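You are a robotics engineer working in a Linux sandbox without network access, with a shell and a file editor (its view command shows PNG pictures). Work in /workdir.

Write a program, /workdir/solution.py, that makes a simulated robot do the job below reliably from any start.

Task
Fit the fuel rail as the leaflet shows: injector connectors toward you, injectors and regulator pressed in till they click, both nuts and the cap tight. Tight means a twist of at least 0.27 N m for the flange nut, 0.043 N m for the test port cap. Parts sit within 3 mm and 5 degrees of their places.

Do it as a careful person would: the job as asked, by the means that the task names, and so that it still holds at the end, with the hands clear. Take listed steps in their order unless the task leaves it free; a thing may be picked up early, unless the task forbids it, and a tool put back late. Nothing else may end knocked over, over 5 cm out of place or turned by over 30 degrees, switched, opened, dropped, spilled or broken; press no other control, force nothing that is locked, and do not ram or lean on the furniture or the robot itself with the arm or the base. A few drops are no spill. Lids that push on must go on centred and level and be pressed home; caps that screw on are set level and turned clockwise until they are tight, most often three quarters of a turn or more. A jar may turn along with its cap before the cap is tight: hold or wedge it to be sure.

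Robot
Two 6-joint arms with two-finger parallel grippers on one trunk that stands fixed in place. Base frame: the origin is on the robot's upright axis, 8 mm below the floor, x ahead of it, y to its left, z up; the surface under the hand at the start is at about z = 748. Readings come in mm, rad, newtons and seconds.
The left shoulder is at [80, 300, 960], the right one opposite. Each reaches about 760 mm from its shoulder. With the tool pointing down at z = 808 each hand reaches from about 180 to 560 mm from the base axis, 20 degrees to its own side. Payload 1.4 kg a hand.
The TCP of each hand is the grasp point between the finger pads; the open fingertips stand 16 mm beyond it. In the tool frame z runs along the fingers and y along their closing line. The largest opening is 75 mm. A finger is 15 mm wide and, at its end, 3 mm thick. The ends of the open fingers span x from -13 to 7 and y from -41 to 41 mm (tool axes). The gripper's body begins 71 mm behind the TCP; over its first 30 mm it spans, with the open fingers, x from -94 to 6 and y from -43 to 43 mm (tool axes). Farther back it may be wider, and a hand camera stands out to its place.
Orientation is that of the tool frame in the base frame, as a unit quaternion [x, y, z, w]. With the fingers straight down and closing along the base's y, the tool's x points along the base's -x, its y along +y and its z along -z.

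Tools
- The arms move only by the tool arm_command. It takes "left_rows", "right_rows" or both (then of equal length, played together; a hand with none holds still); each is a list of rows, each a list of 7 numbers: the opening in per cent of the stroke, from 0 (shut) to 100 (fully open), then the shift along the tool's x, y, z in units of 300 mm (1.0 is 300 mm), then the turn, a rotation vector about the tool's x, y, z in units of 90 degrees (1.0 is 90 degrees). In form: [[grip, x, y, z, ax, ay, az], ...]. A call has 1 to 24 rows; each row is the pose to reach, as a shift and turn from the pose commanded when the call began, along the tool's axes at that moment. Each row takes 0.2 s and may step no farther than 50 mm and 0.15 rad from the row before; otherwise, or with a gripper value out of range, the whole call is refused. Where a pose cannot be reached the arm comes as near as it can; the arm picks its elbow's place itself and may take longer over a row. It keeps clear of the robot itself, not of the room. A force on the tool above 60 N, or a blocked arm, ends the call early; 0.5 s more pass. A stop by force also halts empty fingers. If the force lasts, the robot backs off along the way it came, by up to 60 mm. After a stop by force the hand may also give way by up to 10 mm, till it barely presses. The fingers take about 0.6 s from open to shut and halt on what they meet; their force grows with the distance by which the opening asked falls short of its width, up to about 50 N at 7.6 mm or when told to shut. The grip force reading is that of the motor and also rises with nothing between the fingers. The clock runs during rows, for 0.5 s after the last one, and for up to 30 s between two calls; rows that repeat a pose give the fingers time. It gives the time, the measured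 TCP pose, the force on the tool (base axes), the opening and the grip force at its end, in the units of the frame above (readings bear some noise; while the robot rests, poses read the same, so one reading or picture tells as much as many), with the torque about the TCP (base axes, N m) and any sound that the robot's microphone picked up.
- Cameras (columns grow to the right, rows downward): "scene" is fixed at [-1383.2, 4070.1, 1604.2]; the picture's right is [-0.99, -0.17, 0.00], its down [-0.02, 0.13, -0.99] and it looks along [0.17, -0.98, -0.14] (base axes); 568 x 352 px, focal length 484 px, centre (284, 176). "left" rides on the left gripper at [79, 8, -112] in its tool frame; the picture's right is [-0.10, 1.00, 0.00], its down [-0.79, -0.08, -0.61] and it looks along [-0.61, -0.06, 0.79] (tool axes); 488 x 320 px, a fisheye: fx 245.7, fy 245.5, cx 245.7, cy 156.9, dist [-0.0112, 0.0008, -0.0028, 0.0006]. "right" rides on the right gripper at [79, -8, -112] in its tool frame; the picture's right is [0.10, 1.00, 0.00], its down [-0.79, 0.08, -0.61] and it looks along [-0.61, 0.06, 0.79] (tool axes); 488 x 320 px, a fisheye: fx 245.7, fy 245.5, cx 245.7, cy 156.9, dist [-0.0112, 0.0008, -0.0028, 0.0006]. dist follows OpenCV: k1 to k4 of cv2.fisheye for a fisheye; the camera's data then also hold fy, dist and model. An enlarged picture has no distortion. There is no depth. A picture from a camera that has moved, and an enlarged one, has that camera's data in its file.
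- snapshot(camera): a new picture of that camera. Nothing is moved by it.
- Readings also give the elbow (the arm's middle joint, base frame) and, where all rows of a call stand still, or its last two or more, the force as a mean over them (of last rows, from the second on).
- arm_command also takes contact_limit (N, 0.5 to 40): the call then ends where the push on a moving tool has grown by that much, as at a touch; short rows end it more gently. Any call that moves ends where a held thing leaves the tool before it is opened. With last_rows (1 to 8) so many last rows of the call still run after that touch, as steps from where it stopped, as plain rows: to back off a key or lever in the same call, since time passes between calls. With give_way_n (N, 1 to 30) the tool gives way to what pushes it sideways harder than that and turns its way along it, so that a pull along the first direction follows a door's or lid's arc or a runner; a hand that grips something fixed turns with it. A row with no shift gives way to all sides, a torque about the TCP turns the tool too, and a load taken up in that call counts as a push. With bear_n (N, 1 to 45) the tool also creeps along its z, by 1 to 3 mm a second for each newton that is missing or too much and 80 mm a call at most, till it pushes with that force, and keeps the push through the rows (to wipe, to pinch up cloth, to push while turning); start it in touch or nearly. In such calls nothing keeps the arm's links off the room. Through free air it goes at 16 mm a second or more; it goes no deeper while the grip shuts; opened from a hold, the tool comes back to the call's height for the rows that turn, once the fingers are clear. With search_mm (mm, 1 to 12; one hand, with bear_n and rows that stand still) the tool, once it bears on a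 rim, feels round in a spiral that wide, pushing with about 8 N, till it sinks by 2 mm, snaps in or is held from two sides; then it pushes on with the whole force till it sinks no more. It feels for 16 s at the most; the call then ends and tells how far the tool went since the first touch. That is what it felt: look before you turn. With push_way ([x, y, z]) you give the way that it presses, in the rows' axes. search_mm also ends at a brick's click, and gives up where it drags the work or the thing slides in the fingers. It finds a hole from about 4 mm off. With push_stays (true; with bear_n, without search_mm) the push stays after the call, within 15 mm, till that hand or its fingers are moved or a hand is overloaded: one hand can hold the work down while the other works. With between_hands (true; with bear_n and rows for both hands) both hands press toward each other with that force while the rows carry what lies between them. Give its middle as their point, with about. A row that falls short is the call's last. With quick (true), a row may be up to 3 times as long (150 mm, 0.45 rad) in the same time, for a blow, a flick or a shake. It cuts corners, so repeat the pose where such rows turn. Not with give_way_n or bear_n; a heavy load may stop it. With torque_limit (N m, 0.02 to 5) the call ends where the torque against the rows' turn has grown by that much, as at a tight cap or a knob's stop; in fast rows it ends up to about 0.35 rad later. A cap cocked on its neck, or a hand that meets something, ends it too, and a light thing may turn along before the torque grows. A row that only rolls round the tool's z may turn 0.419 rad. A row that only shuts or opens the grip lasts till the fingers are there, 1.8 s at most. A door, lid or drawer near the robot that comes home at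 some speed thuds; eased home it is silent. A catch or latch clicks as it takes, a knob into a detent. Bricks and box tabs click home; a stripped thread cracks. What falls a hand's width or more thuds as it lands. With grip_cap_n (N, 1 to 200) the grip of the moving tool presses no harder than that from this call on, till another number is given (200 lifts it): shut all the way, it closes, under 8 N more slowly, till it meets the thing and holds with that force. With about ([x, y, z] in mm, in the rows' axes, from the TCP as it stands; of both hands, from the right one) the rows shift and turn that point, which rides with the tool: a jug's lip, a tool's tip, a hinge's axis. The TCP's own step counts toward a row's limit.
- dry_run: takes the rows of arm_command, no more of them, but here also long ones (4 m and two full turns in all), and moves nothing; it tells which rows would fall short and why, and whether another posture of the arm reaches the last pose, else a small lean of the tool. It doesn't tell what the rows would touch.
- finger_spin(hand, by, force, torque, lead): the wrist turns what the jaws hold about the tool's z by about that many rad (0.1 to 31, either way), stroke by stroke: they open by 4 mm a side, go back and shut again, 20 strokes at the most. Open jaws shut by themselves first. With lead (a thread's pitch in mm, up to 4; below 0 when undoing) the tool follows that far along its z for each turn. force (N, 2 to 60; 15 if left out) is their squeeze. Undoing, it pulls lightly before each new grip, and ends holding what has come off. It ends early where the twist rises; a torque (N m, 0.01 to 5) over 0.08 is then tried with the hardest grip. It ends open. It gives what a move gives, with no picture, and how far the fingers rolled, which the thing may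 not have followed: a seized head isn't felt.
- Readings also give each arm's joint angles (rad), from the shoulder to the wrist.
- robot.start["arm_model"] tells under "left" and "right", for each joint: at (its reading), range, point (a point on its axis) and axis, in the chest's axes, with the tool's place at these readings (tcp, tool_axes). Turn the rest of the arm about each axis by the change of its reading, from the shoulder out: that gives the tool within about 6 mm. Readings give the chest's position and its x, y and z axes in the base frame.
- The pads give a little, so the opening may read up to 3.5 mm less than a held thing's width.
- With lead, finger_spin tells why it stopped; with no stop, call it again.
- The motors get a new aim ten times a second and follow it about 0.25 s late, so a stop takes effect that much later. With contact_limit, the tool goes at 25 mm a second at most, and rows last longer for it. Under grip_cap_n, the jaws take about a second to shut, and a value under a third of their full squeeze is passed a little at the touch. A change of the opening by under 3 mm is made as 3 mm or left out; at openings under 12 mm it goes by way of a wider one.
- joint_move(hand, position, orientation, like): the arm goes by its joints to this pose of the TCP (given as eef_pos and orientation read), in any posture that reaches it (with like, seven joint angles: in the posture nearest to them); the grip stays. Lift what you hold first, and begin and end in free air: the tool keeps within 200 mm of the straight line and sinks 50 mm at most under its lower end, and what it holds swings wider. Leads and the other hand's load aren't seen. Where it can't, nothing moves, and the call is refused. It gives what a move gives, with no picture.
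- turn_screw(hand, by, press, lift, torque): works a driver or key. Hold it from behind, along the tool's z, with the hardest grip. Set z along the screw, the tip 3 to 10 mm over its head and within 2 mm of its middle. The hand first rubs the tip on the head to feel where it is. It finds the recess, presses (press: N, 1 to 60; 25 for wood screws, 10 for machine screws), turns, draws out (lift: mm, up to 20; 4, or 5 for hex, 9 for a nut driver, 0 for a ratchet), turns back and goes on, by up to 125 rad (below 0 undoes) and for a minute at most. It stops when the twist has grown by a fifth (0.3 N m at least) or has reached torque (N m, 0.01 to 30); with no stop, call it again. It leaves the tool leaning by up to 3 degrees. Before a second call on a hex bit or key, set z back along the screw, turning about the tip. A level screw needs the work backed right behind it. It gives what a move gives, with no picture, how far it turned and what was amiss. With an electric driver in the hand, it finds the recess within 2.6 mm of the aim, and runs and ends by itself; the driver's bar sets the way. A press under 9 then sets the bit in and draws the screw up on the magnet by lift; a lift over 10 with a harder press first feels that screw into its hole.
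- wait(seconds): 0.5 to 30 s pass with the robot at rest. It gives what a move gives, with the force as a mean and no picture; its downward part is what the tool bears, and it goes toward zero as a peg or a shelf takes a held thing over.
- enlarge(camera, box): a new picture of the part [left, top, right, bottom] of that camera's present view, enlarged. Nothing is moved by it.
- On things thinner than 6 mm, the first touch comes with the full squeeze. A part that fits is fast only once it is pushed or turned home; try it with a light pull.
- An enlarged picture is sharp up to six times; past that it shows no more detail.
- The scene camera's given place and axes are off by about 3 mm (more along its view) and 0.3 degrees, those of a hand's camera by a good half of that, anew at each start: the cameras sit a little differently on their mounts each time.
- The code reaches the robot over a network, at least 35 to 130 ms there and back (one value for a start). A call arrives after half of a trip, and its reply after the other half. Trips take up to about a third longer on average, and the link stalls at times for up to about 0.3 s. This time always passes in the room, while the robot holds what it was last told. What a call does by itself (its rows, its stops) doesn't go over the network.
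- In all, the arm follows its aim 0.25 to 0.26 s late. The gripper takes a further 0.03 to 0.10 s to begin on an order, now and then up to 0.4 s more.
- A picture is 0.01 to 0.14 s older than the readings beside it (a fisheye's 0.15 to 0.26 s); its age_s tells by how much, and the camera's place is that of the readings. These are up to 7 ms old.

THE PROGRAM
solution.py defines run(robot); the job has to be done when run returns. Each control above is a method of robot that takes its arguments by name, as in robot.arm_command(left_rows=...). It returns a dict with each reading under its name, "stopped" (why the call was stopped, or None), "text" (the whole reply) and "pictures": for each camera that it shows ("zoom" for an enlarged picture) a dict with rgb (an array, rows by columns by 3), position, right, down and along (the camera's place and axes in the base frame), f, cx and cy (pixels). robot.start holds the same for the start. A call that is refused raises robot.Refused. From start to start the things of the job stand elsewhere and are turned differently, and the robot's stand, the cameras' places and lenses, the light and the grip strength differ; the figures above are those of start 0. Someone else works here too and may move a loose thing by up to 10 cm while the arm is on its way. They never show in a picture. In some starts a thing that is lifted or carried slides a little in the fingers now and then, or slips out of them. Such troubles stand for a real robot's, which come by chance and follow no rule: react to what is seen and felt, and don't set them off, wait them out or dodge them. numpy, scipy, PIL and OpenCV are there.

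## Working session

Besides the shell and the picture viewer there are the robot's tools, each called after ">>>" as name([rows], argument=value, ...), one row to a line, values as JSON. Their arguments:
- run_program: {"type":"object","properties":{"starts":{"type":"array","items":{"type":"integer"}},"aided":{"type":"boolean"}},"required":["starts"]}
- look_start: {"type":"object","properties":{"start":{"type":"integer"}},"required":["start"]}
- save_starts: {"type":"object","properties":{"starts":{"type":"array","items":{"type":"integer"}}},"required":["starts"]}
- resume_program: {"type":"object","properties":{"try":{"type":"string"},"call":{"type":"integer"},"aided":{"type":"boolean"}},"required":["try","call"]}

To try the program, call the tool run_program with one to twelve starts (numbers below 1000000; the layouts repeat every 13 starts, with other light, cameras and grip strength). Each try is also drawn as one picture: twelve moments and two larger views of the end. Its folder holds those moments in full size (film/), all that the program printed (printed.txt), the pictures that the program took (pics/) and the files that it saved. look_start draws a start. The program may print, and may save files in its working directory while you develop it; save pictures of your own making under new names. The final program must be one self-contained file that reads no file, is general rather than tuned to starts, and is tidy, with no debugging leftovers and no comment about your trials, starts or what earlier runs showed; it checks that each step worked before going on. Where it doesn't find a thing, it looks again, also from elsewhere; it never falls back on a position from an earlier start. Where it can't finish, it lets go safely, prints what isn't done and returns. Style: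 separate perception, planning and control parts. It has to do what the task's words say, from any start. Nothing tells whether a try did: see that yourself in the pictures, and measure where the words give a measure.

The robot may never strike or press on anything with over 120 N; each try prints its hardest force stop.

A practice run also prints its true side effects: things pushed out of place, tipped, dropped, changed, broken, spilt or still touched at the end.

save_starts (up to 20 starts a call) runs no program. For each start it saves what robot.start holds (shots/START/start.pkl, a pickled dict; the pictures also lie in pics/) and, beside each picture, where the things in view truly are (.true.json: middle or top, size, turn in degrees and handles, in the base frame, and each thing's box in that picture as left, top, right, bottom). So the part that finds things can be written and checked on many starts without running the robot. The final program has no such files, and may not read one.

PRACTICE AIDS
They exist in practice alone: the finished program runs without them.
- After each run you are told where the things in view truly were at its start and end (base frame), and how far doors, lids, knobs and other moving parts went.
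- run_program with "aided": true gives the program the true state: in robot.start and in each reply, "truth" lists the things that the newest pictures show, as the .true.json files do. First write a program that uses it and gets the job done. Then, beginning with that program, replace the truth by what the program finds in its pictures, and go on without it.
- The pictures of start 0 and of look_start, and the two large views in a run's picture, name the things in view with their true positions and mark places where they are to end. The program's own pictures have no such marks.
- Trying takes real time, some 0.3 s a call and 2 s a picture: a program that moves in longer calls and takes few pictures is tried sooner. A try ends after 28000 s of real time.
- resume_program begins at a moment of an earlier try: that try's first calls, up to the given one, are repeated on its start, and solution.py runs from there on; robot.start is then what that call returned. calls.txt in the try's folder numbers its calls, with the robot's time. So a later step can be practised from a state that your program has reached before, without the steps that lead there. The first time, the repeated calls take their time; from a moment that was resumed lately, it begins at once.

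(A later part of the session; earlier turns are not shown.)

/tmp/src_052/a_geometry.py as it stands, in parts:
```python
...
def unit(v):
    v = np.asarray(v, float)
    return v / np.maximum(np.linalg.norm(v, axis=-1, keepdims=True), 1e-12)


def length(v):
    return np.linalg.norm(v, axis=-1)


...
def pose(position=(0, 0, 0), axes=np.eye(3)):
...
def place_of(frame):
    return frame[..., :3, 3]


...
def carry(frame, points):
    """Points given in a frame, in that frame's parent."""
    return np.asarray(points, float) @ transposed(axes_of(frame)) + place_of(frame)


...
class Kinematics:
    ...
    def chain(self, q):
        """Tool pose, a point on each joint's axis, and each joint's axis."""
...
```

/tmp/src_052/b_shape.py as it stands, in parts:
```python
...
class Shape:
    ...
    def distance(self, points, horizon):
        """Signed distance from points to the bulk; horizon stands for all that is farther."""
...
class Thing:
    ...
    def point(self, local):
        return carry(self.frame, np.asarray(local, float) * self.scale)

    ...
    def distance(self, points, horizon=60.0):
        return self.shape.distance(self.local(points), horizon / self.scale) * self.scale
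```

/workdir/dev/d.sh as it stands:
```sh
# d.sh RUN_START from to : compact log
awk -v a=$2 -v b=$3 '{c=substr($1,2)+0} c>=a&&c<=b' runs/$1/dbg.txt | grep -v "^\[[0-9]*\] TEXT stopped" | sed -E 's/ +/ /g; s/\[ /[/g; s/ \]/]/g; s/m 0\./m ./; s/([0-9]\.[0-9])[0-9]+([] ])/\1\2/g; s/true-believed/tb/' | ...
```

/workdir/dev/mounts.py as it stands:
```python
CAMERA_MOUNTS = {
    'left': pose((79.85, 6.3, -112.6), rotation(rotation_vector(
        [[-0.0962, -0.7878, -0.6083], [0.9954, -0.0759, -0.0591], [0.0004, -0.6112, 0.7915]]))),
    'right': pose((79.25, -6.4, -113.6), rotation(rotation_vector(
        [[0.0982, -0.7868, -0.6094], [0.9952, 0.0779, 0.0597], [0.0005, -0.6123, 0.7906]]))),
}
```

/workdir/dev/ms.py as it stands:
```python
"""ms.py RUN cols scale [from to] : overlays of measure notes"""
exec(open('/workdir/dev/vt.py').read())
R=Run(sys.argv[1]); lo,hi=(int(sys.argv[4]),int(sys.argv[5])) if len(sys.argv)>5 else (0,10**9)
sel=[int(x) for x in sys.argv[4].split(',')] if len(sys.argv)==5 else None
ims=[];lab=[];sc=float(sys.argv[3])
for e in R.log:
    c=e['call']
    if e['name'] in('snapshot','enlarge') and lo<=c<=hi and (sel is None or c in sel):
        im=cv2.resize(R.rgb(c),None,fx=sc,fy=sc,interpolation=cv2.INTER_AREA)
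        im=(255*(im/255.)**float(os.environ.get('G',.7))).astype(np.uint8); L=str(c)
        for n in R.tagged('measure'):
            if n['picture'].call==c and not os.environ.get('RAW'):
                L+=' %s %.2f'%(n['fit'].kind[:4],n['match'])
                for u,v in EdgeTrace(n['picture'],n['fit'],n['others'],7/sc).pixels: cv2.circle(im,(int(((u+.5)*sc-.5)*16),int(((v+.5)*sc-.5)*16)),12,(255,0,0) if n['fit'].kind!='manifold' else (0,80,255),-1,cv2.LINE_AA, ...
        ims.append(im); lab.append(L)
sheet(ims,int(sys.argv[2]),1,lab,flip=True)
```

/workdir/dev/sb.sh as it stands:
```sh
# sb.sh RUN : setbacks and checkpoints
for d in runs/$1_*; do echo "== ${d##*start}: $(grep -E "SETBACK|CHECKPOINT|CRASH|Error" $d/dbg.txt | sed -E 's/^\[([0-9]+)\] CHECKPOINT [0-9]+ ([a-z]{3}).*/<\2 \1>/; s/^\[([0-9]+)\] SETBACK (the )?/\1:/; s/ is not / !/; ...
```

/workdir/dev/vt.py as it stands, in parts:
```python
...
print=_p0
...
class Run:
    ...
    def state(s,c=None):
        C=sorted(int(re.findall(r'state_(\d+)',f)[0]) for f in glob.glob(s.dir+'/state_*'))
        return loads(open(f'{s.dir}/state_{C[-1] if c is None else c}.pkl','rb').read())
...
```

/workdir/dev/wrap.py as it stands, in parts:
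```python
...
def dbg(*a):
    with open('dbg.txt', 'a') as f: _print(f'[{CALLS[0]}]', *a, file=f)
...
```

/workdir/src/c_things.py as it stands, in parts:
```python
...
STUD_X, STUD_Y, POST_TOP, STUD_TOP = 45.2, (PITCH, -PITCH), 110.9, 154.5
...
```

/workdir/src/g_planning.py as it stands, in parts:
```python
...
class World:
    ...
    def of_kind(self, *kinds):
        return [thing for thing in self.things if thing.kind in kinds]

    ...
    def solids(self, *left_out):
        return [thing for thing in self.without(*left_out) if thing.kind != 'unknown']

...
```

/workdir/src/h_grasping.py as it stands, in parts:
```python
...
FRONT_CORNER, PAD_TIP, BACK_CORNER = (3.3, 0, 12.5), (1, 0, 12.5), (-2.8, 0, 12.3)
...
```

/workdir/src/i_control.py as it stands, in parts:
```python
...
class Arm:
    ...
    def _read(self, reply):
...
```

View /workdir/runs/056_start82/film.png

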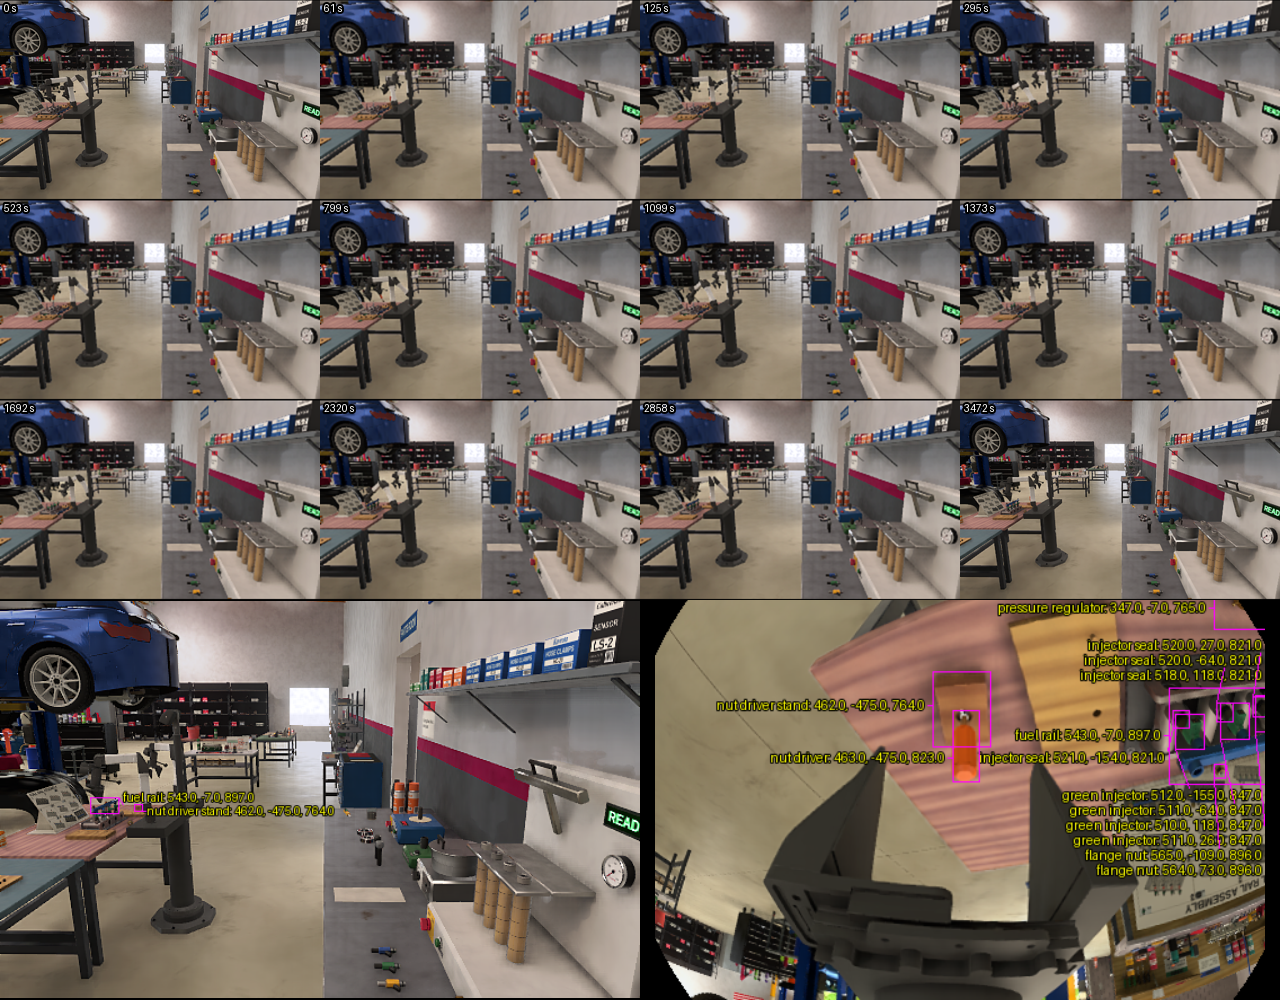

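```bash
cd /workdir && grep -l "leant" runs/*/dbg.txt | tr '\n' ' '; grep -h "leant" runs/055_start69/dbg.txt | cut -c1-200; cat > /tmp/q.py <<'EOF'
exec(open('/workdir/dev/vt.py').read())
def study(name,st,calls):
    R=Run(name); S=R.state(st); W=S.world
    for e in R.log:
        if e['call'] in calls and 'right_joint angles' in e['reply']:
            m=re.search(r'the (\w+) (\w+) leant.*?(\d+) N',e['reply']['text'])
            if not m: continue
            a=S.arms[m[1]]; a._read(e['reply']); T,P,A=a.kinematics.chain(a.q+a.model.offsets); c=P[4]+a.model.shift
            F=pose(c,np.column_stack([unit(P[4]-P[3]),A[3],A[4]]))
            g=np.stack(np.meshgrid(*[np.arange(-130,131,3.)]*3),-1).reshape(-1,3); w=carry(F,g)
            out=[]
            for t in W.solids():
                if t.distance(c[None],200)[0]>130: continue
                ins=g[t.distance(w)<0.5]
                if len(ins): k=length(ins).argmin(); out.append((round(length(ins[k])),t.kind,ins[k].tolist()))
            print(e['call'],m[2],m[3],sorted(out)[:3])
study('056_start82',1393,(1410,1412,1414,1416,1421,1428,1432))
EOF
python3 /tmp/q.py; bash dev/sb.sh 055 | grep "== 69" | cut -c1-300
```

```text
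runs/017_start2/dbg.txt runs/055_start69/dbg.txt runs/056_start82/dbg.txt [654] TEXT None ['the right forearm leant on something, up to 14 N']
[656] TEXT None ['the right forearm leant on something, up to 11 N']
1410 forearm 9 [(81, 'rail', [32.0, -22.0, 71.0]), (94, 'injector', [71.0, -31.0, 53.0]), (115, 'injector', [71.0, 41.0, 80.0])]
1412 forearm 24 [(82, 'rail', [23.0, -34.0, 71.0]), (86, 'injector', [62.0, -37.0, 47.0]), (107, 'injector', [65.0, 35.0, 77.0])]
1414 forearm 31 [(83, 'rail', [20.0, -31.0, 74.0]), (84, 'injector', [56.0, -37.0, 50.0]), (104, 'injector', [59.0, 32.0, 80.0])]
1416 forearm 43 [(83, 'rail', [26.0, -34.0, 71.0]), (86, 'injector', [62.0, -43.0, 41.0]), (105, 'injector', [71.0, 29.0, 71.0])]
1421 forearm 18 [(94, 'rail', [29.0, -40.0, 80.0]), (104, 'injector', [71.0, -34.0, 68.0]), (126, 'injector', [68.0, 41.0, 98.0])]
1428 forearm 40 [(83, 'rail', [20.0, -37.0, 71.0]), (87, 'injector', [59.0, -43.0, 47.0]), (105, 'injector', [62.0, 29.0, 80.0])]
1432 forearm 57 [(83, 'injector', [50.0, -43.0, 50.0]), (86, 'rail', [11.0, -37.0, 77.0]), (101, 'injector', [56.0, 26.0, 80.0])]
== 69: <sur 133>;148:noway injector;<lai 283>;386:seal !where it was;<sea 787>;
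```

```bash
cd /workdir && sed -i "s/^study(.*/study('055_start69',283,(654,656))/" /tmp/q.py && python3 /tmp/q.py; bash dev/d.sh 055_start69 650 657; cat > /tmp/q2.py <<'EOF'
exec(open('/workdir/dev/vt.py').read())
R=Run('055_start69'); S=R.state(283); a=S.arms['right']; W=S.world
for t in W.of_kind('driver','leaflet','rail'): print(t.kind,t.middle,t.size)
for e in R.log:
    if 652<=e['call']<=657 and 'right_joint angles' in e['reply']:
        a._read(e['reply']); print(e['call'],a.q,place_of(a.tool),a.kinematics.chain(a.q)[1][2:5].round().tolist())
EOF
python3 /tmp/q2.py
```

```text
654 forearm 14 [(86, 'driver', [29.0, 26.0, 77.0])]
656 forearm 11 []
[652] patch [240. 150. 765.3] 14 39 14
[654] TEXT None ['the right forearm leant on something, up to 14 N']
[655] patch [215. -700. 765.3] 10 22 10
[656] TEXT None ['the right forearm leant on something, up to 11 N']
rail [408.05 -25.33 772.73] [ 67.97 383.94  48.68]
driver [ 458.94 -477.02  823.97] [ 26.99  26.99 139.14]
leaflet [845.7    6.03 861.48] [166.22 399.52 279.3 ]
653 [ 0.06  0.78 -0.25  1.4  -0.24  0.51] [ 383.88 -297.87  864.2 ] [[265.0, -288.0, 1148.0], [506.0, -273.0, 1076.0], [480.0, -274.0, 1007.0]]
654 [-0.47  0.63  0.37  0.66 -0.99 -0.08] [ 257.24 -564.34  841.13] [[217.0, -380.0, 1173.0], [379.0, -464.0, 999.0], [373.0, -460.0, 925.0]]
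656 [-0.2   0.5   0.27  0.73  0.07  0.71] [ 405.46 -331.32  828.34] [[204.0, -329.0, 1192.0], [417.0, -371.0, 1064.0], [422.0, -372.0, 990.0]]
657 [0.07 0.64 0.24 0.3  0.88 1.41] [ 470.12 -117.44  887.88] [[237.0, -287.0, 1172.0], [439.0, -273.0, 1021.0], [467.0, -271.0, 952.0]]
```

```bash
cd /workdir && bash dev/d.sh 056_start83 1003 1044 | cut -c1-170; cat dev/tr.py
```

```text
[1006] stroke h 1.8 T 0.4 6.8 [-1.1 0.9 1.6] None
[1009] see manifold m .82 n 503 [-0.2 -0.3 -0.2] [-0.1 -0.0 -0.0]
[1009] wider 0.3 0.39
[1009] see nut m .39 n 68 [-0. 0. 0.0] [-0. -0. 7.0]
[1012] stroke h 1.5 T 0.2 6.8 [-1.8 2.3 -0.5] None
[1015] see manifold m .81 n 559 [-0.0 0.1 -0.2] [-0.0 -0.1 0.0]
[1015] wider 0.3 0.39
[1015] see nut m .34 n 72 [0. -0. 0.0] [0. 0. 0.1]
[1022] twists [0.4 0.3 0.2 0.5 0.5] idle 0.1 6.8
[1026] see manifold m .81 n 597 [0.7 0.0 1.7] [-0.2 -0.2 0.0]
[1026] wider 0.4 0.60
[1026] see nut m .60 n 74 [-0.7 0.0 -2.6] [-0.1 0.6 -17.4]
[1028] see manifold m .78 n 777 [0.0 -0.5 0.7] [-0.0 -0.0 -0.1]
[1030] see manifold m .74 n 1452 [0.1 0.1 -0.4] [-0.2 0.1 -0.1]
[1030] wider 0.2 0.31
[1030] see nut m .24 n 200 [0.6 -0.8 1.2] [0.1 0.0 21.5]
[1030] SETBACK the nut is not where it was put
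[1032] wider 0.2 0.40
[1032] see nut m .40 n 202 [-5.9 14.2 -11.2] [-5.4 -3.6 3.4]
[1034] patch [590. 0. 794.0] 7 7 6
[1036] patch [590. 0. 794.0] 7 7 6
[1038] patch [615. 25. 786.0] 2 2 2
[1038] round [0.4 0.0 0.0 0.0 0.0 0.0 0.0 0.0 0.0]
[1040] inspect nut [576.0 37.9 742.4] left merit 0.9 match 0.9 shown 0.3 167
[1043] inspect nut [576.0 37.9 742.4] left merit 0.8 match 0.8 shown 0.3 319
[1043] snatch right -113.9 w14 23.0
[1043] snatch left -123.4 w14 34.0
[1043] plan nut inf 
[1043] SETBACK there is no way to bring the nut to its place
"""tr.py RUN from to name x y : truth of a thing per call"""
import pickle,sys,glob,numpy as np
log,_=pickle.load(open(glob.glob(f'/workdir/runs/{sys.argv[1]}*')[0]+'/log.pkl','rb')); p=np.array(sys.argv[5:7],float); last=None
for e in log:
    if int(sys.argv[2])<=e['call']<=int(sys.argv[3]):
        T=[t for t in e['reply'].get('truth') or [] if sys.argv[4] in t['name']]
        tx=e['reply'].get('text',''); snd=[l for l in tx.split('\n') if 'sound' in l or 'heard' in l]
        if T:
            t=min(T,key=lambda t:np.linalg.norm(np.array(t['centre'][:2])-p)); r={k:v for k,v in t.items() if k not in('name','box','size','boxes','handles')}
            if r!=last: print(e['call'],*r.values())
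            last=r
        if snd: print(e['call'],snd[0][:80])
```

```bash
cd /workdir && bash dev/d.sh 056_start83 829 1003 | grep -v "see manifold\|wider" | cut -c1-130; python3 dev/tr.py 056_start83 840 1040 'flange' 605 -114 | tail -5;  python3 dev/tr.py 056_start83 840 1040 'flange' 600 45 | tail -12
```

```text
[829] CHECKPOINT 829 rail cpu 412
[829] plan nut 2.3 R(49/0>50/0)
[833] see nut m .79 n 122 [-0.7 1.5 -1.7] [-0.0 -0.0 0.8]
[833] room 3.1 1.0 [0.7 -1.5 1.8]
[835] see nut m .79 n 200 [0.2 -0.1 0.1] [-0.0 0.0 -0.3]
[836] at grip [-0.5 -0.1 -0.1] [-4. 0.3 2.3]
[837] gripped 11.2 12.2 [-0.8 -0.2 -0.9] [1.4 -0.1 0.3]
[839] see held nut m .85 n 171 [0.3 0.0 0.1] [-0.1 0.0 -0.4]
[845] at 6 [0.3 -0.6 5.5] [-0.0 0.1 0.0] [-0.4 1.1 2.2]
[847] see held nut m .62 n 232 [0.1 0.2 -0.0] [-0.0 -0.0 0.0]
[847] sight [0.8 -0.8 4.8] nut tb [-2.1 -3.8 3.2] yaw -43 tilt 0
[848] at -3.5 [-0.2 0.6 -2.8] [0.1 -0.1 -0.0] [2.4 0.7 2.6]
[853] crank left 97.5 50.0
[859] see nut m .37 n 205 [-0. 0.0 1.6] [0. 0. -7.4]
[862] stroke h 7.6 T -0.0 0.0 [0. 0. 0.] None
[865] see nut m .43 n 119 [0.0 -0.0 -4.1] [0.0 0. 47.6]
[870] stroke h 7.6 T 0.1 0.0 [-1.9 0.6 -2.4] None
[873] see nut m .47 n 132 [-0. 0. -3.7] [-0. -0.0 -73.8]
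[876] stroke h 7.3 T -0.0 0.0 [0. 0. 0.] None
[879] see nut m .45 n 116 [0.0 -0.0 -3.7] [0.0 -0. 43.9]
[884] stroke h 7.1 T 0.4 6.8 [-1.4 0.6 1.1] None
[887] see nut m .47 n 115 [0. -0.0 -3.5] [0.0 -0. 45.6]
[890] stroke h 6.8 T 0.0 0.0 [0. 0. 0.] None
[893] see nut m .45 n 115 [-0. -0. -3.3] [0. -0. -14.2]
[896] stroke h 6.6 T -0.0 0.0 [0. 0. 0.] None
[899] see nut m .52 n 99 [-0. -0.0 -3.4] [0. -0. -74.]
[902] stroke h 6.3 T 0.1 6.8 [-1.0 0.8 1.8] None
[905] see nut m .51 n 96 [-0. -0.0 -3.3] [-0.1 -0.0 108.1]
[908] stroke h 6.0 T 0.4 6.8 [-1.4 1.4 1.1] None
[911] see nut m .51 n 95 [-0. -0. -3.0] [0.0 0.0 -12.1]
[914] stroke h 5.7 T -0.0 0.0 [0. 0. 0.] None
[917] see nut m .47 n 114 [-0. -0. -2.3] [0.0 -0.0 -73.9]
[920] stroke h 5.5 T -0.0 0.0 [0. 0. 0.] None
[923] see nut m .49 n 95 [0.0 -0.0 -2.5] [0.0 0.0 -9.8]
[928] stroke h 5.2 T -0.0 0.0 [0. 0. 0.] None
[931] see nut m .47 n 95 [0. -0.0 -2.2] [-0. 0.0 50.1]
[934] stroke h 5.0 T 0.4 6.8 [-1.8 1.0 2.0] None
[937] see nut m .52 n 86 [-0. -0.0 -2.9] [-0. 0. -13.5]
[940] stroke h 4.7 T 0.3 6.8 [-1.4 0.6 1.9] None
[943] see nut m .55 n 86 [-0. -0. -2.7] [-0. 0.0 -70.2]
[947] stroke h 4.4 T -0.0 0.0 [0. 0. 0.] None
[950] see nut m .55 n 62 [-0. 0. -3.5] [0.0 -0.0 -32.4]
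[953] stroke h 4.1 T 0.4 6.8 [-1.8 1.8 -0.2] None
[956] see nut m .70 n 54 [-0. 0. -3.8] [-0.0 0. -27.4]
[959] stroke h 3.8 T 0.0 5.4 [-1.9 3.5 -1.0] None
[962] see nut m .56 n 75 [-0. 0. -2.5] [-0.0 -0.0 -27.0]
[965] stroke h 3.5 T 0.3 6.8 [-0.9 0.3 2.9] None
[968] see nut m .58 n 72 [0. -0. -2.3] [0.0 0.0 -21.9]
[972] stroke h 3.3 T 0.4 6.8 [-1.6 1.7 1.2] None
[975] see nut m .36 n 94 [-0. 0. -0.0] [-0. -0. -9.8]
[979] stroke h 3.0 T 0.4 6.8 [-1.5 2.0 0.4] None
[982] see nut m .41 n 73 [-0. -0. -0.8] [-0. -0. 12.2]
[985] stroke h 2.7 T 0.4 6.8 [-1.7 2.4 0.4] None
[988] see nut m .45 n 73 [-0. -0. -0.6] [-0. -0. 11.2]
[991] stroke h 2.4 T 0.4 6.8 [-1.3 1.6 0.9] None
[994] see nut m .42 n 70 [-0. -0. -0.7] [0. -0. 2.4]
[998] stroke h 2.1 T 0.4 6.8 [-1.5 1.8 1.0] None
[1001] see nut m .41 n 75 [-0. 0. -0.0] [-0. -0. -6.3]
847 [600.0, 43.0, 881.0] -43.0 0 [877.0, 885.0]
848 [599.0, 45.0, 873.0] -43.0 0 [869.0, 877.0]
850 [600.0, 45.0, 874.0] -43.0 0 [870.0, 878.0]
851 [599.0, 47.0, 873.0] -87.0 1 [869.0, 877.0]
852 [576.0, 35.0, 743.0] 38.0 0 [739.0, 747.0]
840 [627.0, -129.0, 905.0] -62.0 0 [901.0, 909.0]
841 [598.0, 44.0, 887.0] -43.0 1 [883.0, 891.0]
845 [600.0, 43.0, 881.0] -43.0 1 [877.0, 885.0]
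847 [600.0, 43.0, 881.0] -43.0 0 [877.0, 885.0]
848 [599.0, 45.0, 873.0] -43.0 0 [869.0, 877.0]
850 [600.0, 45.0, 874.0] -43.0 0 [870.0, 878.0]
851 [599.0, 47.0, 873.0] -87.0 1 [869.0, 877.0]
852 [576.0, 35.0, 743.0] 38.0 0 [739.0, 747.0]
```

```bash
cd /workdir && bash dev/d.sh 056_start83 840 859 | cut -c1-130; grep RESULT runs/056_start83/dbg.txt | tail -5; cat > /tmp/q.py <<'EOF'
exec(open('/workdir/dev/vt.py').read())
R=Run('056_start83'); S=R.state(829); a=S.arms['right']; W=S.world
print(W.manifold.point([(STUD_X,y,STUD_TOP) for y in STUD_Y]),W.scale)
for e in R.log:
    if 845<=e['call']<=853 and 'right_joint angles' in e['reply']:
        a._read(e['reply']); print(e['call'],e['name'],len(e['kw'].get('right_rows',[])),a.q,carry(a.tool,PAD_TIP),a.force,a.width)
EOF
python3 /tmp/q.py; RAW=1 python3 dev/ms.py 056_start83 3 0.8 846,847,858
```

```text
[842] see manifold m .72 n 184 [0.9 -0.2 1.1] [-0.0 -0.0 -0.0]
[844] see manifold m .72 n 492 [-0.1 -0.9 0.5] [-0.2 -0.0 -0.0]
[845] at 6 [0.3 -0.6 5.5] [-0.0 0.1 0.0] [-0.4 1.1 2.2]
[846] wider 0.4 0.66
[846] see manifold m .66 n 45 [-0.3 0.4 0.6] [0.0 0.0 0.]
[847] wider 0.5 0.78
[847] see manifold m .78 n 62 [0.1 0.5 -0.8] [-0.2 0.1 -0.0]
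[847] wider 0.6 0.57
[847] see held nut m .62 n 232 [0.1 0.2 -0.0] [-0.0 -0.0 0.0]
[847] sight [0.8 -0.8 4.8] nut tb [-2.1 -3.8 3.2] yaw -43 tilt 0
[848] at -3.5 [-0.2 0.6 -2.8] [0.1 -0.1 -0.0] [2.4 0.7 2.6]
[853] crank left 97.5 50.0
[857] see manifold m .85 n 277 [-0.2 0.1 -0.4] [-0.0 -0.0 -0.0]
[859] see manifold m .83 n 413 [-0.1 0.0 -0.1] [0.0 -0.0 -0.0]
[859] wider 0.3 0.36
[859] see nut m .37 n 205 [-0. 0.0 1.6] [0. 0. -7.4]
[733] RESULT 1.1 mm 2.6 deg injector true-believed [-1.75 -2.1   1.06] yaw -88 tilt 0
[757] RESULT 0.3 mm 0.4 deg spacer true-believed [-1.33 -2.66  0.17] yaw -74 tilt 0
[779] RESULT 0.4 mm 0.5 deg spacer true-believed [-1.07 -1.81  0.17] yaw -43 tilt 0
[828] RESULT 1.2 mm 0.4 deg rail true-believed [-0.19 -3.64  0.99] yaw -88 tilt 0
[1275] RESULT 0.7 mm 0.1 deg nut true-believed [-1.33 -2.66  1.56] yaw -36 tilt 0
[[ 601.33   47.66  869.04]
 [ 608.07 -111.19  869.04]] 0.8736022853613962
845 arm_command 5 [ 0.51  1.01 -0.7   0.44  0.22 -0.25] [606.33  45.58 885.36] [-0.4  1.1  2.2] 11.2
848 arm_command 7 [ 0.52  1.   -0.66  0.4   0.22 -0.25] [603.29  50.06 877.73] [2.4 0.7 2.6] 11.2
849 arm_command 0 [ 0.52  1.   -0.66  0.4   0.22 -0.25] [603.29  50.06 877.73] [1.3 1.4 1.6] 11.2
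850 arm_command 4 [ 0.52  1.01 -0.68  0.41  0.22 -0.25] [604.18  50.75 878.13] [-9.2 -4.9  0. ] 11.2
851 arm_command 14 [ 0.67  1.1  -0.86  0.57 -0.47  0.38] [604.21  49.14 878.28] [-8.5 -7.6 -0.8] 11.2
852 arm_command 3 [ 0.67  1.11 -0.88  0.58 -0.47  0.38] [605.01  49.44 879.39] [-4.  -3.8 -1.3] 30.2
853 arm_command 10 [ 0.7   0.93 -0.65  0.53 -0.5   0.41] [573.56  49.09 903.21] [8.  5.7 0.2] 30.2
```

View /workdir/pics/a.png

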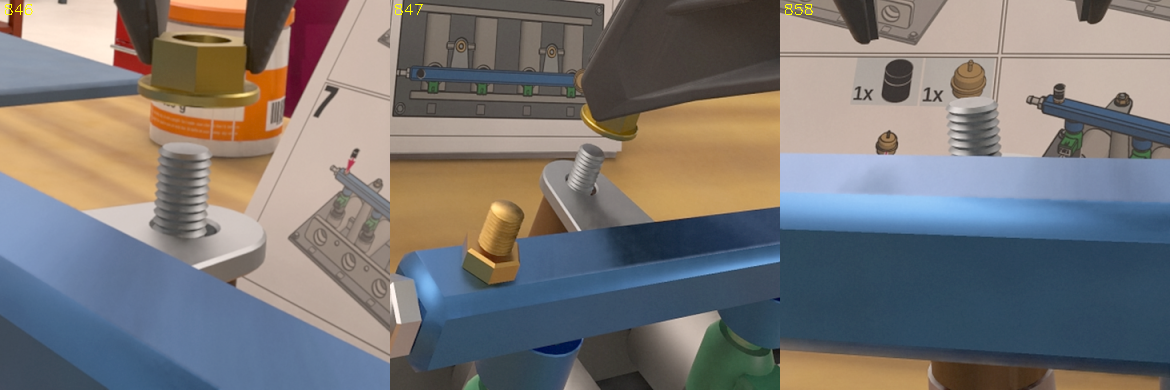

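```bash
cd /workdir && cat dev/ms.py; python3 dev/ms.py 056_start83 4 0.75 839,842,844,846,847
```

```text
"""ms.py RUN cols scale [from to] : overlays of measure notes"""
exec(open('/workdir/dev/vt.py').read())
R=Run(sys.argv[1]); lo,hi=(int(sys.argv[4]),int(sys.argv[5])) if len(sys.argv)>5 else (0,10**9)
sel=[int(x) for x in sys.argv[4].split(',')] if len(sys.argv)==5 else None
ims=[];lab=[];sc=float(sys.argv[3])
for e in R.log:
    c=e['call']
    if e['name'] in('snapshot','enlarge') and lo<=c<=hi and (sel is None or c in sel):
        im=cv2.resize(R.rgb(c),None,fx=sc,fy=sc,interpolation=cv2.INTER_AREA)
        im=(255*(im/255.)**float(os.environ.get('G',.7))).astype(np.uint8); L=str(c)
        for n in R.tagged('measure'):
            if n['picture'].call==c and not os.environ.get('RAW'):
                L+=' %s %.2f'%(n['fit'].kind[:4],n['match'])
                for u,v in EdgeTrace(n['picture'],n['fit'],n['others'],7/sc).pixels: cv2.circle(im,(int(((u+.5)*sc-.5)*16),int(((v+.5)*sc-.5)*16)),12,(255,0,0) if n['fit'].kind!='manifold' else (0,80,255),-1,cv2.LINE_AA,4)
        ims.append(im); lab.append(L)
sheet(ims,int(sys.argv[2]),1,lab,flip=True)
```

View /workdir/pics/a.png

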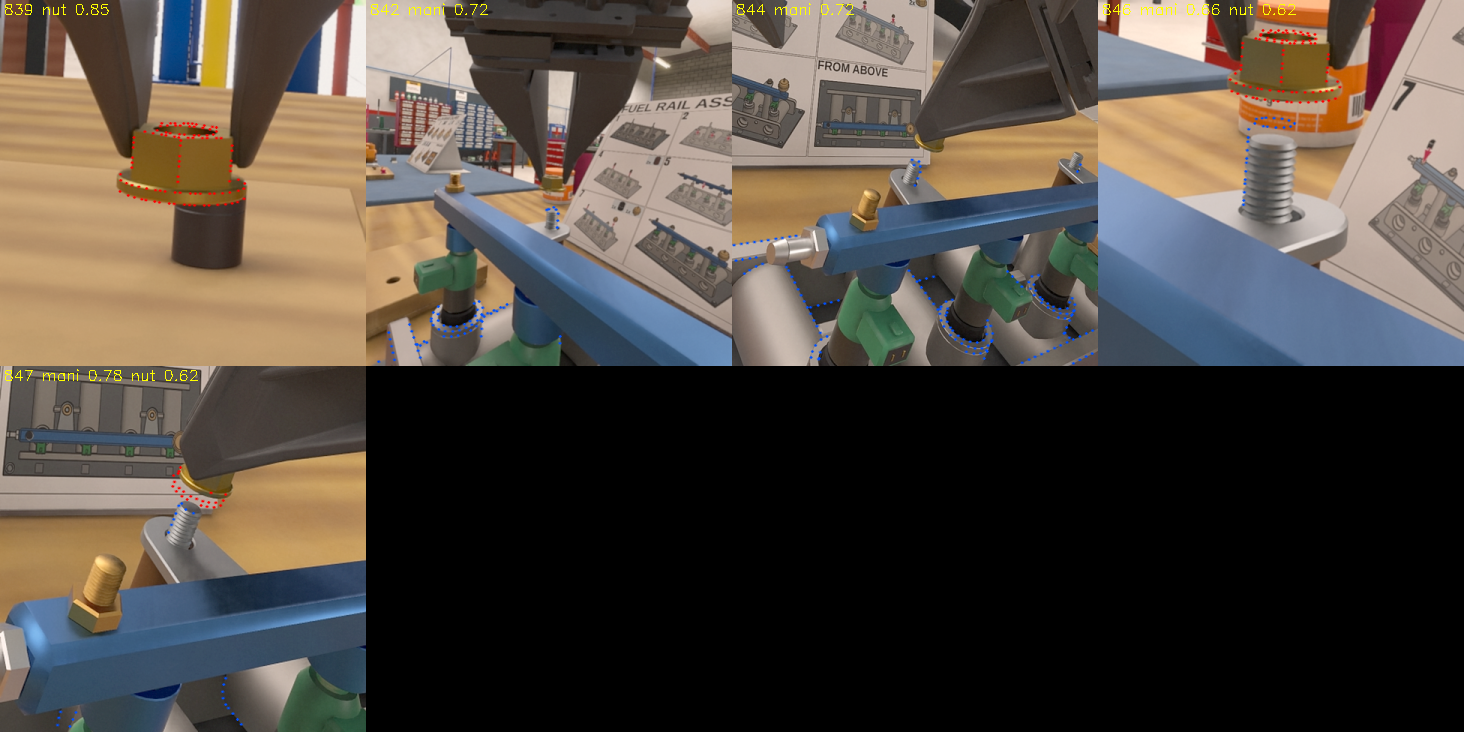

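```bash
cd /workdir && cat > dev/th.py <<'EOF'
"""th.py RUN... : truth during thread starts"""
import pickle,sys,glob,re,numpy as np
for d in sorted(sum([glob.glob(f'/workdir/runs/{r}*') for r in sys.argv[1:]],[])):
    log,_=pickle.load(open(d+'/log.pkl','rb')); L={e['call']:e for e in log}; txt=open(d+'/dbg.txt').read().split('\n'); last=None
    for l in txt:
        m=re.match(r'\[(\d+)\] +sight \[(.*?)\] (nut|cap) true-believed \[(.*?)\]',l)
        if m: last=m
        c=re.match(r'\[(\d+)\] +crank',l)
        if c and last:
            nm={'nut':'flange','cap':'port cap'}[last[3]]; out=[]; p0=None
            for k in range(int(last[1]),int(c[1])+1):
                e=L[k]; r=e['reply']; T=[t for t in r.get('truth') or [] if nm in t['name']]
                if not T: continue
                if p0 is None: t=max(T,key=lambda t:t['centre'][2]); p0=np.array(t['centre']); y0=t['yaw']; continue
                t=min(T,key=lambda t:np.linalg.norm(t['centre']-p0))
                sd=[s for s in('left','right') if s+'_rows' in e['kw']]
                if sd and (r[sd[0]+'_width']<45): out.append((np.array(t['centre']),(t['yaw']-y0+180)%360-180,r[sd[0]+'_force'][2]))
            fin=[t for e in log[-120:] for t in e['reply'].get('truth') or [] if nm in t['name'] and np.linalg.norm((t['centre']-p0)[:2])<10]
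            f=np.array(fin[-1]['centre']) if fin else p0
            print(d[-11:-8]+d[-2:],last[3],' '.join('%d,%d,%d/%d/%.0fN'%(*(p-f),y,F) for p,y,F in out[-5:-1])); last=None
EOF
python3 dev/th.py 055 056
```

```text
05565 nut 1,1,9/-1/-2N 1,0,8/-2/1N 0,0,8/-69/-3N 0,0,8/-69/-2N
05565 nut 3,-2,14/0/1N 0,0,8/-58/-1N 0,0,8/-100/-2N 0,0,8/-100/-1N
05565 cap -1,-1,4/0/1N 0,0,2/0/3N 0,0,2/-70/-3N 0,0,2/-70/2N
05566 nut 0,0,10/-1/1N 0,0,8/-67/1N 0,0,8/-120/1N 0,0,8/-120/1N
05566 nut 0,0,8/0/-1N 0,0,8/-65/-1N 0,0,7/-119/-0N 0,0,7/-119/0N
05566 cap 0,0,3/0/5N 0,0,2/-66/5N 0,0,2/-120/3N 0,0,2/-120/1N
05567 nut -1,-1,9/0/3N -1,0,8/0/2N 0,0,6/-60/-2N 0,0,6/-60/0N
05567 nut 0,0,8/0/1N 0,0,6/-70/-2N 0,0,6/-122/-1N 0,0,6/-122/0N
05567 cap 0,0,2/0/2N 0,0,2/0/3N 0,0,2/-60/-0N 0,0,2/-60/0N
05568 nut -2,-3,12/-1/6N -1,-2,12/0/5N 0,0,8/-97/-1N 0,0,8/-97/-1N
05568 nut 0,0,8/0/-0N 0,0,8/-66/-1N 0,0,8/-120/-3N 0,0,8/-120/-2N
05568 cap -1,0,3/0/0N -1,0,3/-63/3N -1,0,3/-109/-1N -1,0,3/-109/1N
05571 nut 0,0,8/0/3N 0,0,8/0/-1N 0,0,7/-67/-3N 0,0,7/-69/1N
05571 nut 0,0,8/0/0N 0,0,7/-65/4N 0,0,7/-119/-2N 0,0,7/-119/-3N
05571 cap 0,0,2/0/1N 0,0,2/0/4N 0,0,2/-82/-0N 0,0,2/-82/-2N
05573 nut 0,0,6/1/5N 0,0,6/-59/-1N 0,0,6/-103/-0N 0,0,6/-104/-1N
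05573 nut 0,0,7/0/-2N 0,0,6/-65/7N 0,0,6/-113/-1N 0,0,6/-113/-1N
05573 cap 1,0,2/0/-1N 0,0,2/-65/-2N 0,0,2/-119/-2N 1,0,2/-119/1N
05575 nut 0,0,9/1/2N 0,0,9/1/3N 0,0,9/-67/-0N 0,0,9/-67/-1N
05575 nut 0,0,9/0/-2N 0,0,9/-65/-0N 0,0,9/-119/-1N 0,0,9/-119/-2N
05575 cap 0,0,2/0/0N 0,0,2/0/-0N 0,0,2/-74/-1N 0,0,2/-74/-2N
05576 nut 0,0,8/-10/-3N 0,0,8/-11/3N 0,0,8/-101/-1N 0,0,8/-102/-1N
05576 nut 0,0,9/0/2N 0,0,8/0/2N 0,0,8/-59/-0N 0,0,8/-59/-0N
05576 cap 0,0,2/0/3N 0,0,2/0/-2N 0,0,2/-44/-0N 0,0,2/-44/0N
05665 nut 0,0,8/0/7N 0,0,8/0/-3N 0,0,8/-67/7N 0,0,8/-67/-1N
05665 nut -1,-3,12/0/1N 1,-2,14/0/-2N 0,0,8/-97/-3N 0,0,8/-97/-2N
05665 cap 0,0,2/1/-7N 0,1,3/2/1N 0,0,2/-71/-1N 0,0,2/-72/-2N
05674 nut 0,0,8/1/4N 0,0,8/-65/-3N 0,0,7/-118/-2N 0,0,7/-118/1N
05674 nut 0,0,8/1/-1N 0,0,8/0/-3N 0,0,8/-59/0N 0,0,8/-59/0N
05674 cap 1,0,3/2/-0N 0,0,3/2/-1N 1,0,2/-64/1N 1,0,2/-64/-1N
05677 nut 0,0,8/0/-0N 1,0,9/-1/-2N 0,0,8/-75/-3N 0,0,8/-75/-1N
05677 nut 0,0,10/0/1N 0,0,8/0/2N 0,0,8/-45/-1N 0,0,8/-45/-0N
05677 cap 0,0,2/0/-2N 0,0,3/0/-3N 0,0,2/-53/-0N 0,0,2/-53/-1N
05678 nut 0,0,8/2/1N 0,0,8/1/-5N 0,0,8/-64/-1N 0,0,8/-64/1N
05678 nut 0,0,8/1/-1N 0,0,8/-59/-1N 0,0,8/-103/6N 0,0,8/-103/1N
05678 cap 0,0,2/0/1N 0,0,2/2/4N 0,0,2/-57/-1N 0,0,2/-57/0N
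05679 nut 0,1,9/0/1N 0,0,8/-66/-0N 0,0,7/-120/3N 0,0,7/-120/1N
05679 nut 0,1,9/0/1N 0,1,9/-67/1N 0,0,8/-120/-1N 0,0,8/-120/-2N
05679 cap -1,0,3/0/-0N 0,0,2/-69/2N 0,0,2/-122/-2N 0,0,2/-122/-2N
05680 nut 0,0,7/0/5N 0,0,7/0/-2N 0,0,6/-60/-1N 0,0,6/-60/0N
05680 nut 0,0,7/1/0N 0,0,7/1/-2N 0,0,6/-88/-4N 0,0,6/-88/-1N
05680 cap 0,0,2/0/-2N 0,0,2/1/4N 0,0,2/-62/4N 0,0,2/-63/1N
05681 nut -3,-1,12/0/5N 0,0,8/-1/5N 0,0,8/-98/-3N 0,0,8/-98/1N
05681 nut 0,0,8/3/3N 0,0,8/-63/6N 0,0,8/-116/6N 0,0,8/-116/1N
05681 cap -1,0,4/0/-1N 0,0,3/2/7N 0,0,3/-87/-2N 0,0,3/-87/-1N
05682 nut 0,0,10/0/-1N 0,0,10/0/-1N 0,0,8/-44/-2N 0,0,8/-45/-2N
05682 nut 0,0,9/0/2N 0,0,8/0/6N 0,0,7/-89/0N 0,0,7/-89/2N
05682 cap -1,-1,7/0/1N 0,-1,3/-1/2N 0,-1,2/-96/-1N 0,-1,2/-96/-2N
05683 nut -1,0,10/0/3N 0,0,11/0/0N -1,2,10/-44/-1N -24,-10,-120/81/-1N
05683 nut 1,0,9/1/2N 1,0,9/1/0N 0,0,5/-43/-2N 0,0,5/-43/1N
05684 nut 0,0,8/0/6N 0,0,8/1/-2N 0,0,7/-66/-1N 0,0,7/-66/-1N
05684 nut -3,0,11/0/4N 0,0,8/-63/1N 0,0,7/-112/-0N 0,0,7/-112/1N
05684 cap 0,0,2/-1/2N 0,0,2/-1/0N 0,0,2/-83/0N 0,0,2/-83/0N
05685 nut 0,0,11/0/0N 0,0,10/0/6N 0,0,7/-74/-1N 0,0,7/-74/1N
05685 nut 0,0,8/0/2N 0,0,7/0/-0N 0,0,7/-52/-1N 0,0,7/-52/-2N
05685 cap 1,-1,5/0/-1N 1,0,4/0/-1N 1,0,2/-59/-2N 1,0,2/-59/-2N
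05686 nut 0,0,6/0/2N 0,0,6/-61/-3N 0,0,6/-104/-2N 0,0,6/-104/-1N
05686 nut 0,0,8/0/2N 0,0,6/-65/-2N 0,0,6/-112/-2N 0,0,6/-112/-1N
05686 cap 1,0,3/0/1N 1,0,2/1/2N 1,0,2/-73/-2N 1,0,2/-74/-2N
```

```bash
cd /workdir && grep -h SETBACK runs/056_start{78,79,80,85,86}/dbg.txt | grep "stop\|refus" | cut -c1-170; bash dev/d.sh 056_start86 954 975 | cut -c1-130; bash dev/d.sh 056_start85 1228 1242 | cut -c1-160
```

```text
[264] SETBACK the left arm was stopped: stopped in row 10 (left hand): the held thing left the tool; the commanded pose is now the measured one
[385] SETBACK the right arm was stopped: stopped in row 3 (right hand): the held thing left the tool; the commanded pose is now the measured one
[397] SETBACK the right arm was stopped: stopped in row 3 (right hand): the held thing left the tool; the commanded pose is now the measured one
[407] SETBACK the right arm was stopped: stopped in row 3 (right hand): the held thing left the tool; the commanded pose is now the measured one
[527] SETBACK the right arm was stopped: stopped in row 3 (right hand): the held thing left the tool; the commanded pose is now the measured one
[537] SETBACK the right arm was stopped: stopped in row 3 (right hand): the held thing left the tool; the commanded pose is now the measured one
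[375] SETBACK the right arm was stopped: stopped in row 17 (right hand): the held thing left the tool; the commanded pose is now the measured one
[923] SETBACK the right arm was stopped: stopped in row 3 (right hand): the held thing left the tool; the commanded pose is now the measured one
[1088] SETBACK the right arm was stopped: stopped in row 3 (right hand): the held thing left the tool; the commanded pose is now the measured one
[1238] SETBACK the left arm refused: row 5 steps farther than a row can; nothing moved
[1253] SETBACK the left arm was stopped: stopped in row 3 (left hand): the held thing left the tool; the commanded pose is now the measured one
[1522] SETBACK the right arm was stopped: stopped in row 17 (right hand): the held thing left the tool; the commanded pose is now the measured one
[962] SETBACK the right arm was stopped: stopped in row 3 (right hand): the force on the tool passed its limit at 63 N (the readings are from after the stop); the command
[954] CHECKPOINT 954 rail cpu 332
[954] plan nut 1.5 R(34/0>35/0)
[957] see nut m .88 n 129 [0.6 -1.6 -2.5] [-0.0 0.0 -0.3]
[957] room 2.9 0.6 [-0.6 1.6 2.5]
[959] see nut m .86 n 192 [0.0 0.1 -0.5] [-0.0 0.0 0.1]
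[960] at grip [-0.2 0.6 0.4] [-4.3 0.4 2.1]
[962] SETBACK the right arm was stopped: stopped in row 3 (right hand): the force on the tool passed its limit at 63 N (the readin
[966] see nut m .85 n 188 [3.3 -2.8 -1.5] [0.0 0.4 -0.8]
[966] plan nut 1.5 R(34/0>35/0)
[968] see nut m .86 n 128 [3.1 -3.2 -2.0] [-0.0 0. -0.4]
[968] room 2.9 0.6 [-3.1 3.2 2.0]
[970] see nut m .86 n 230 [0.5 -0.0 -0.1] [-0. 0. 0.3]
[971] at grip [-0.1 -0.7 0.2] [-2.2 1.5 0.6]
[972] gripped 11.6 12.4 [-0.7 0.4 -0.7] [-0.0 0.1 -0.4]
[974] see held nut m .83 n 173 [1.1 -0.1 -0.8] [-0.1 -0.1 0.3]
[1230] stroke h 6.0 T 0.1 1.7 [8.2 2.7 -2.9] nut tb [1.4 -2.4 6.0] yaw 180 tilt 0
[1233] wider 0.5 0.78
[1233] see manifold m .78 n 221 [0.4 2.0 -0.9] [0.9 0.3 0.4]
[1233] wider 0.5 0.58
[1233] see nut m .56 n 179 [0. -0. 0.5] [0. 0. 3.1]
[1238] stroke h 6.2 T 0.1 2.0 [8.3 2.5 -3.1] nut tb [1.4 -2.4 6.0] yaw 127 tilt 0
[1238] SETBACK the left arm refused: row 5 steps farther than a row can; nothing moved
[1240] TEXT None ['left hand out of reach, approached as far as the arm can: row 6 (row 6: joint 4 at its end (1 is at the shoulder); short by 5.0 mm 
[1241] TEXT None ['left hand out of reach, approached as far as the arm can: row 3 (row 3: joint 4 at its end (1 is at the shoulder); short by 4.0 mm 
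```

```bash
cd /workdir && cat > dev/rd.py <<'EOF'
"""rd.py RUN from to : readings per call"""
import pickle,sys,glob,numpy as np
log,_=pickle.load(open(glob.glob(f'/workdir/runs/{sys.argv[1]}*')[0]+'/log.pkl','rb'))
for e in log:
    if int(sys.argv[2])<=e['call']<=int(sys.argv[3]) and e['name']=='arm_command':
        s='left' if 'left_rows' in e['kw'] else 'right'; r=e['reply']; R=np.array(e['kw'][s+'_rows'])
        print(e['call'],s[0],len(R),'%.1f>%.1f'%(R[0,0]*.75,R[-1,0]*.75),e['kw'].get('grip_cap_n',''),r[s+'_eef_pos'],'F',r[s+'_force'],'w',r[s+'_width'],r[s+'_grip_force'],'STOP'*bool(r['stopped']))
EOF
python3 dev/rd.py 056_start86 958 966; python3 dev/tr.py 056_start86 956 975 flange 403 -428;  python3 dev/tr.py 056_start86 956 975 flange 346 -426; python3 dev/tr.py 056_start86 956 975 'parts block' 346 -426; bash dev/d.sh 056_start85 1175 1230 | grep -v "see\|wider" | cut -c1-160;  bash dev/d.sh 056_start85 1243 1300 | grep -v "see\|wider" | cut -c1-160
```

```text
958 r 8 30.4>30.4  [390.9, -429.5, 789.3] F [-3.8, 0.1, 1.7] w 30.5 0.1 
960 r 6 30.4>30.4  [399.7, -430.8, 777.4] F [-4.3, 0.4, 2.1] w 30.5 0.1 
961 r 3 0.0>0.0 35 [398.5, -431.1, 776.5] F [1.1, -0.4, 0.6] w 15.5 17.2 
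962 r 3 0.0>0.0  [401.2, -432.1, 779.0] F [-0.6, -0.6, 2.9] w 11.4 32.8 STOP
963 r 3 23.4>23.4  [401.1, -432.2, 778.9] F [0.0, 0.4, 1.0] w 23.4 0.0 
964 r 10 23.4>23.4  [376.6, -431.3, 810.4] F [3.8, 0.0, -2.5] w 23.4 0.2 
965 r 6 23.4>75.0  [350.0, -434.2, 837.5] F [-1.2, 0.6, -1.6] w 74.5 0.0 
957 [403.0, -428.0, 763.0] -93.0 0 [759.0, 767.0]
961 [404.0, -429.0, 764.0] -80.0 0 [760.0, 768.0]
962 [407.0, -430.0, 764.0] -94.0 3 [759.0, 768.0]
963 [407.0, -430.0, 763.0] -94.0 0 [759.0, 767.0]
972 [407.0, -430.0, 763.0] -93.0 0 [759.0, 767.0]
973 [408.0, -430.0, 788.0] -93.0 0 [784.0, 791.0]
975 [538.0, -286.0, 969.0] -55.0 1 [965.0, 974.0]
957 [346.0, -426.0, 763.0] -93.0 0 [759.0, 767.0]
959 [403.0, -428.0, 763.0] -93.0 0 [759.0, 767.0]
961 [404.0, -429.0, 764.0] -80.0 0 [760.0, 768.0]
962 [407.0, -430.0, 764.0] -94.0 3 [759.0, 768.0]
963 [407.0, -430.0, 763.0] -94.0 0 [759.0, 767.0]
966 [346.0, -426.0, 763.0] -93.0 0 [759.0, 767.0]
970 [407.0, -430.0, 763.0] -94.0 0 [759.0, 767.0]
972 [407.0, -430.0, 763.0] -93.0 0 [759.0, 767.0]
973 [408.0, -430.0, 788.0] -93.0 0 [784.0, 791.0]
975 [538.0, -286.0, 969.0] -55.0 1 [965.0, 974.0]
956 [433.0, -399.0, 754.0] -93.0 0 [740.0, 767.0]
[1175] at -3.5 [0.5 0.2 -3.4] [0.0 -0.1 0.0] [-0.2 -0.4 2.4]
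[1180] crank left 112.5 45.0
[1190] stroke h 7.8 T 0.1 0.0 [-5.3 0.2 -1.9] nut tb [1.4 -2.4 8.0] yaw -96 tilt 0
[1198] stroke h 8.2 T 0.0 14.3 [3.9 0.1 -2.8] nut tb [1.4 -2.4 8.0] yaw 166 tilt 0
[1206] stroke h 7.1 T 0.0 3.1 [6.6 2.1 -3.8] nut tb [1.4 -2.4 7.0] yaw 68 tilt 0
[1214] stroke h 7.0 T 0.0 1.4 [7.7 1.9 -3.7] nut tb [1.4 -2.4 7.0] yaw -51 tilt 0
[1222] stroke h 6.7 T 0.0 1.0 [7.9 1.9 -2.9] nut tb [1.4 -2.4 7.0] yaw -115 tilt 0
[1230] stroke h 6.0 T 0.1 1.7 [8.2 2.7 -2.9] nut tb [1.4 -2.4 6.0] yaw 180 tilt 0
[1245] crank left 112.5 45.0
[1253] SETBACK the left arm was stopped: stopped in row 3 (left hand): the held thing left the tool; the commanded pose is now the measured one
[1259] crank left 112.5 45.0
[1266] stroke h 5.9 T 0.1 12.6 [2.9 0.8 -2.2] nut tb [1.4 -2.4 6.0] yaw 9 tilt 0
[1275] stroke h 5.4 T 0.0 13.6 [2.3 1.4 -2.8] nut tb [1.4 -2.4 5.0] yaw -102 tilt 0
[1282] stroke h 5.1 T 0.1 16.7 [3.0 0.6 -0.0] nut tb [1.4 -2.4 5.0] yaw 149 tilt 0
[1288] stroke h 4.5 T 0.1 14.3 [2.4 1.7 -2.4] nut tb [1.4 -2.4 5.0] yaw 40 tilt 0
[1295] stroke h 4.6 T 0.1 12.6 [2.8 2.5 -2.9] nut tb [1.4 -2.4 4.0] yaw -50 tilt 0
```

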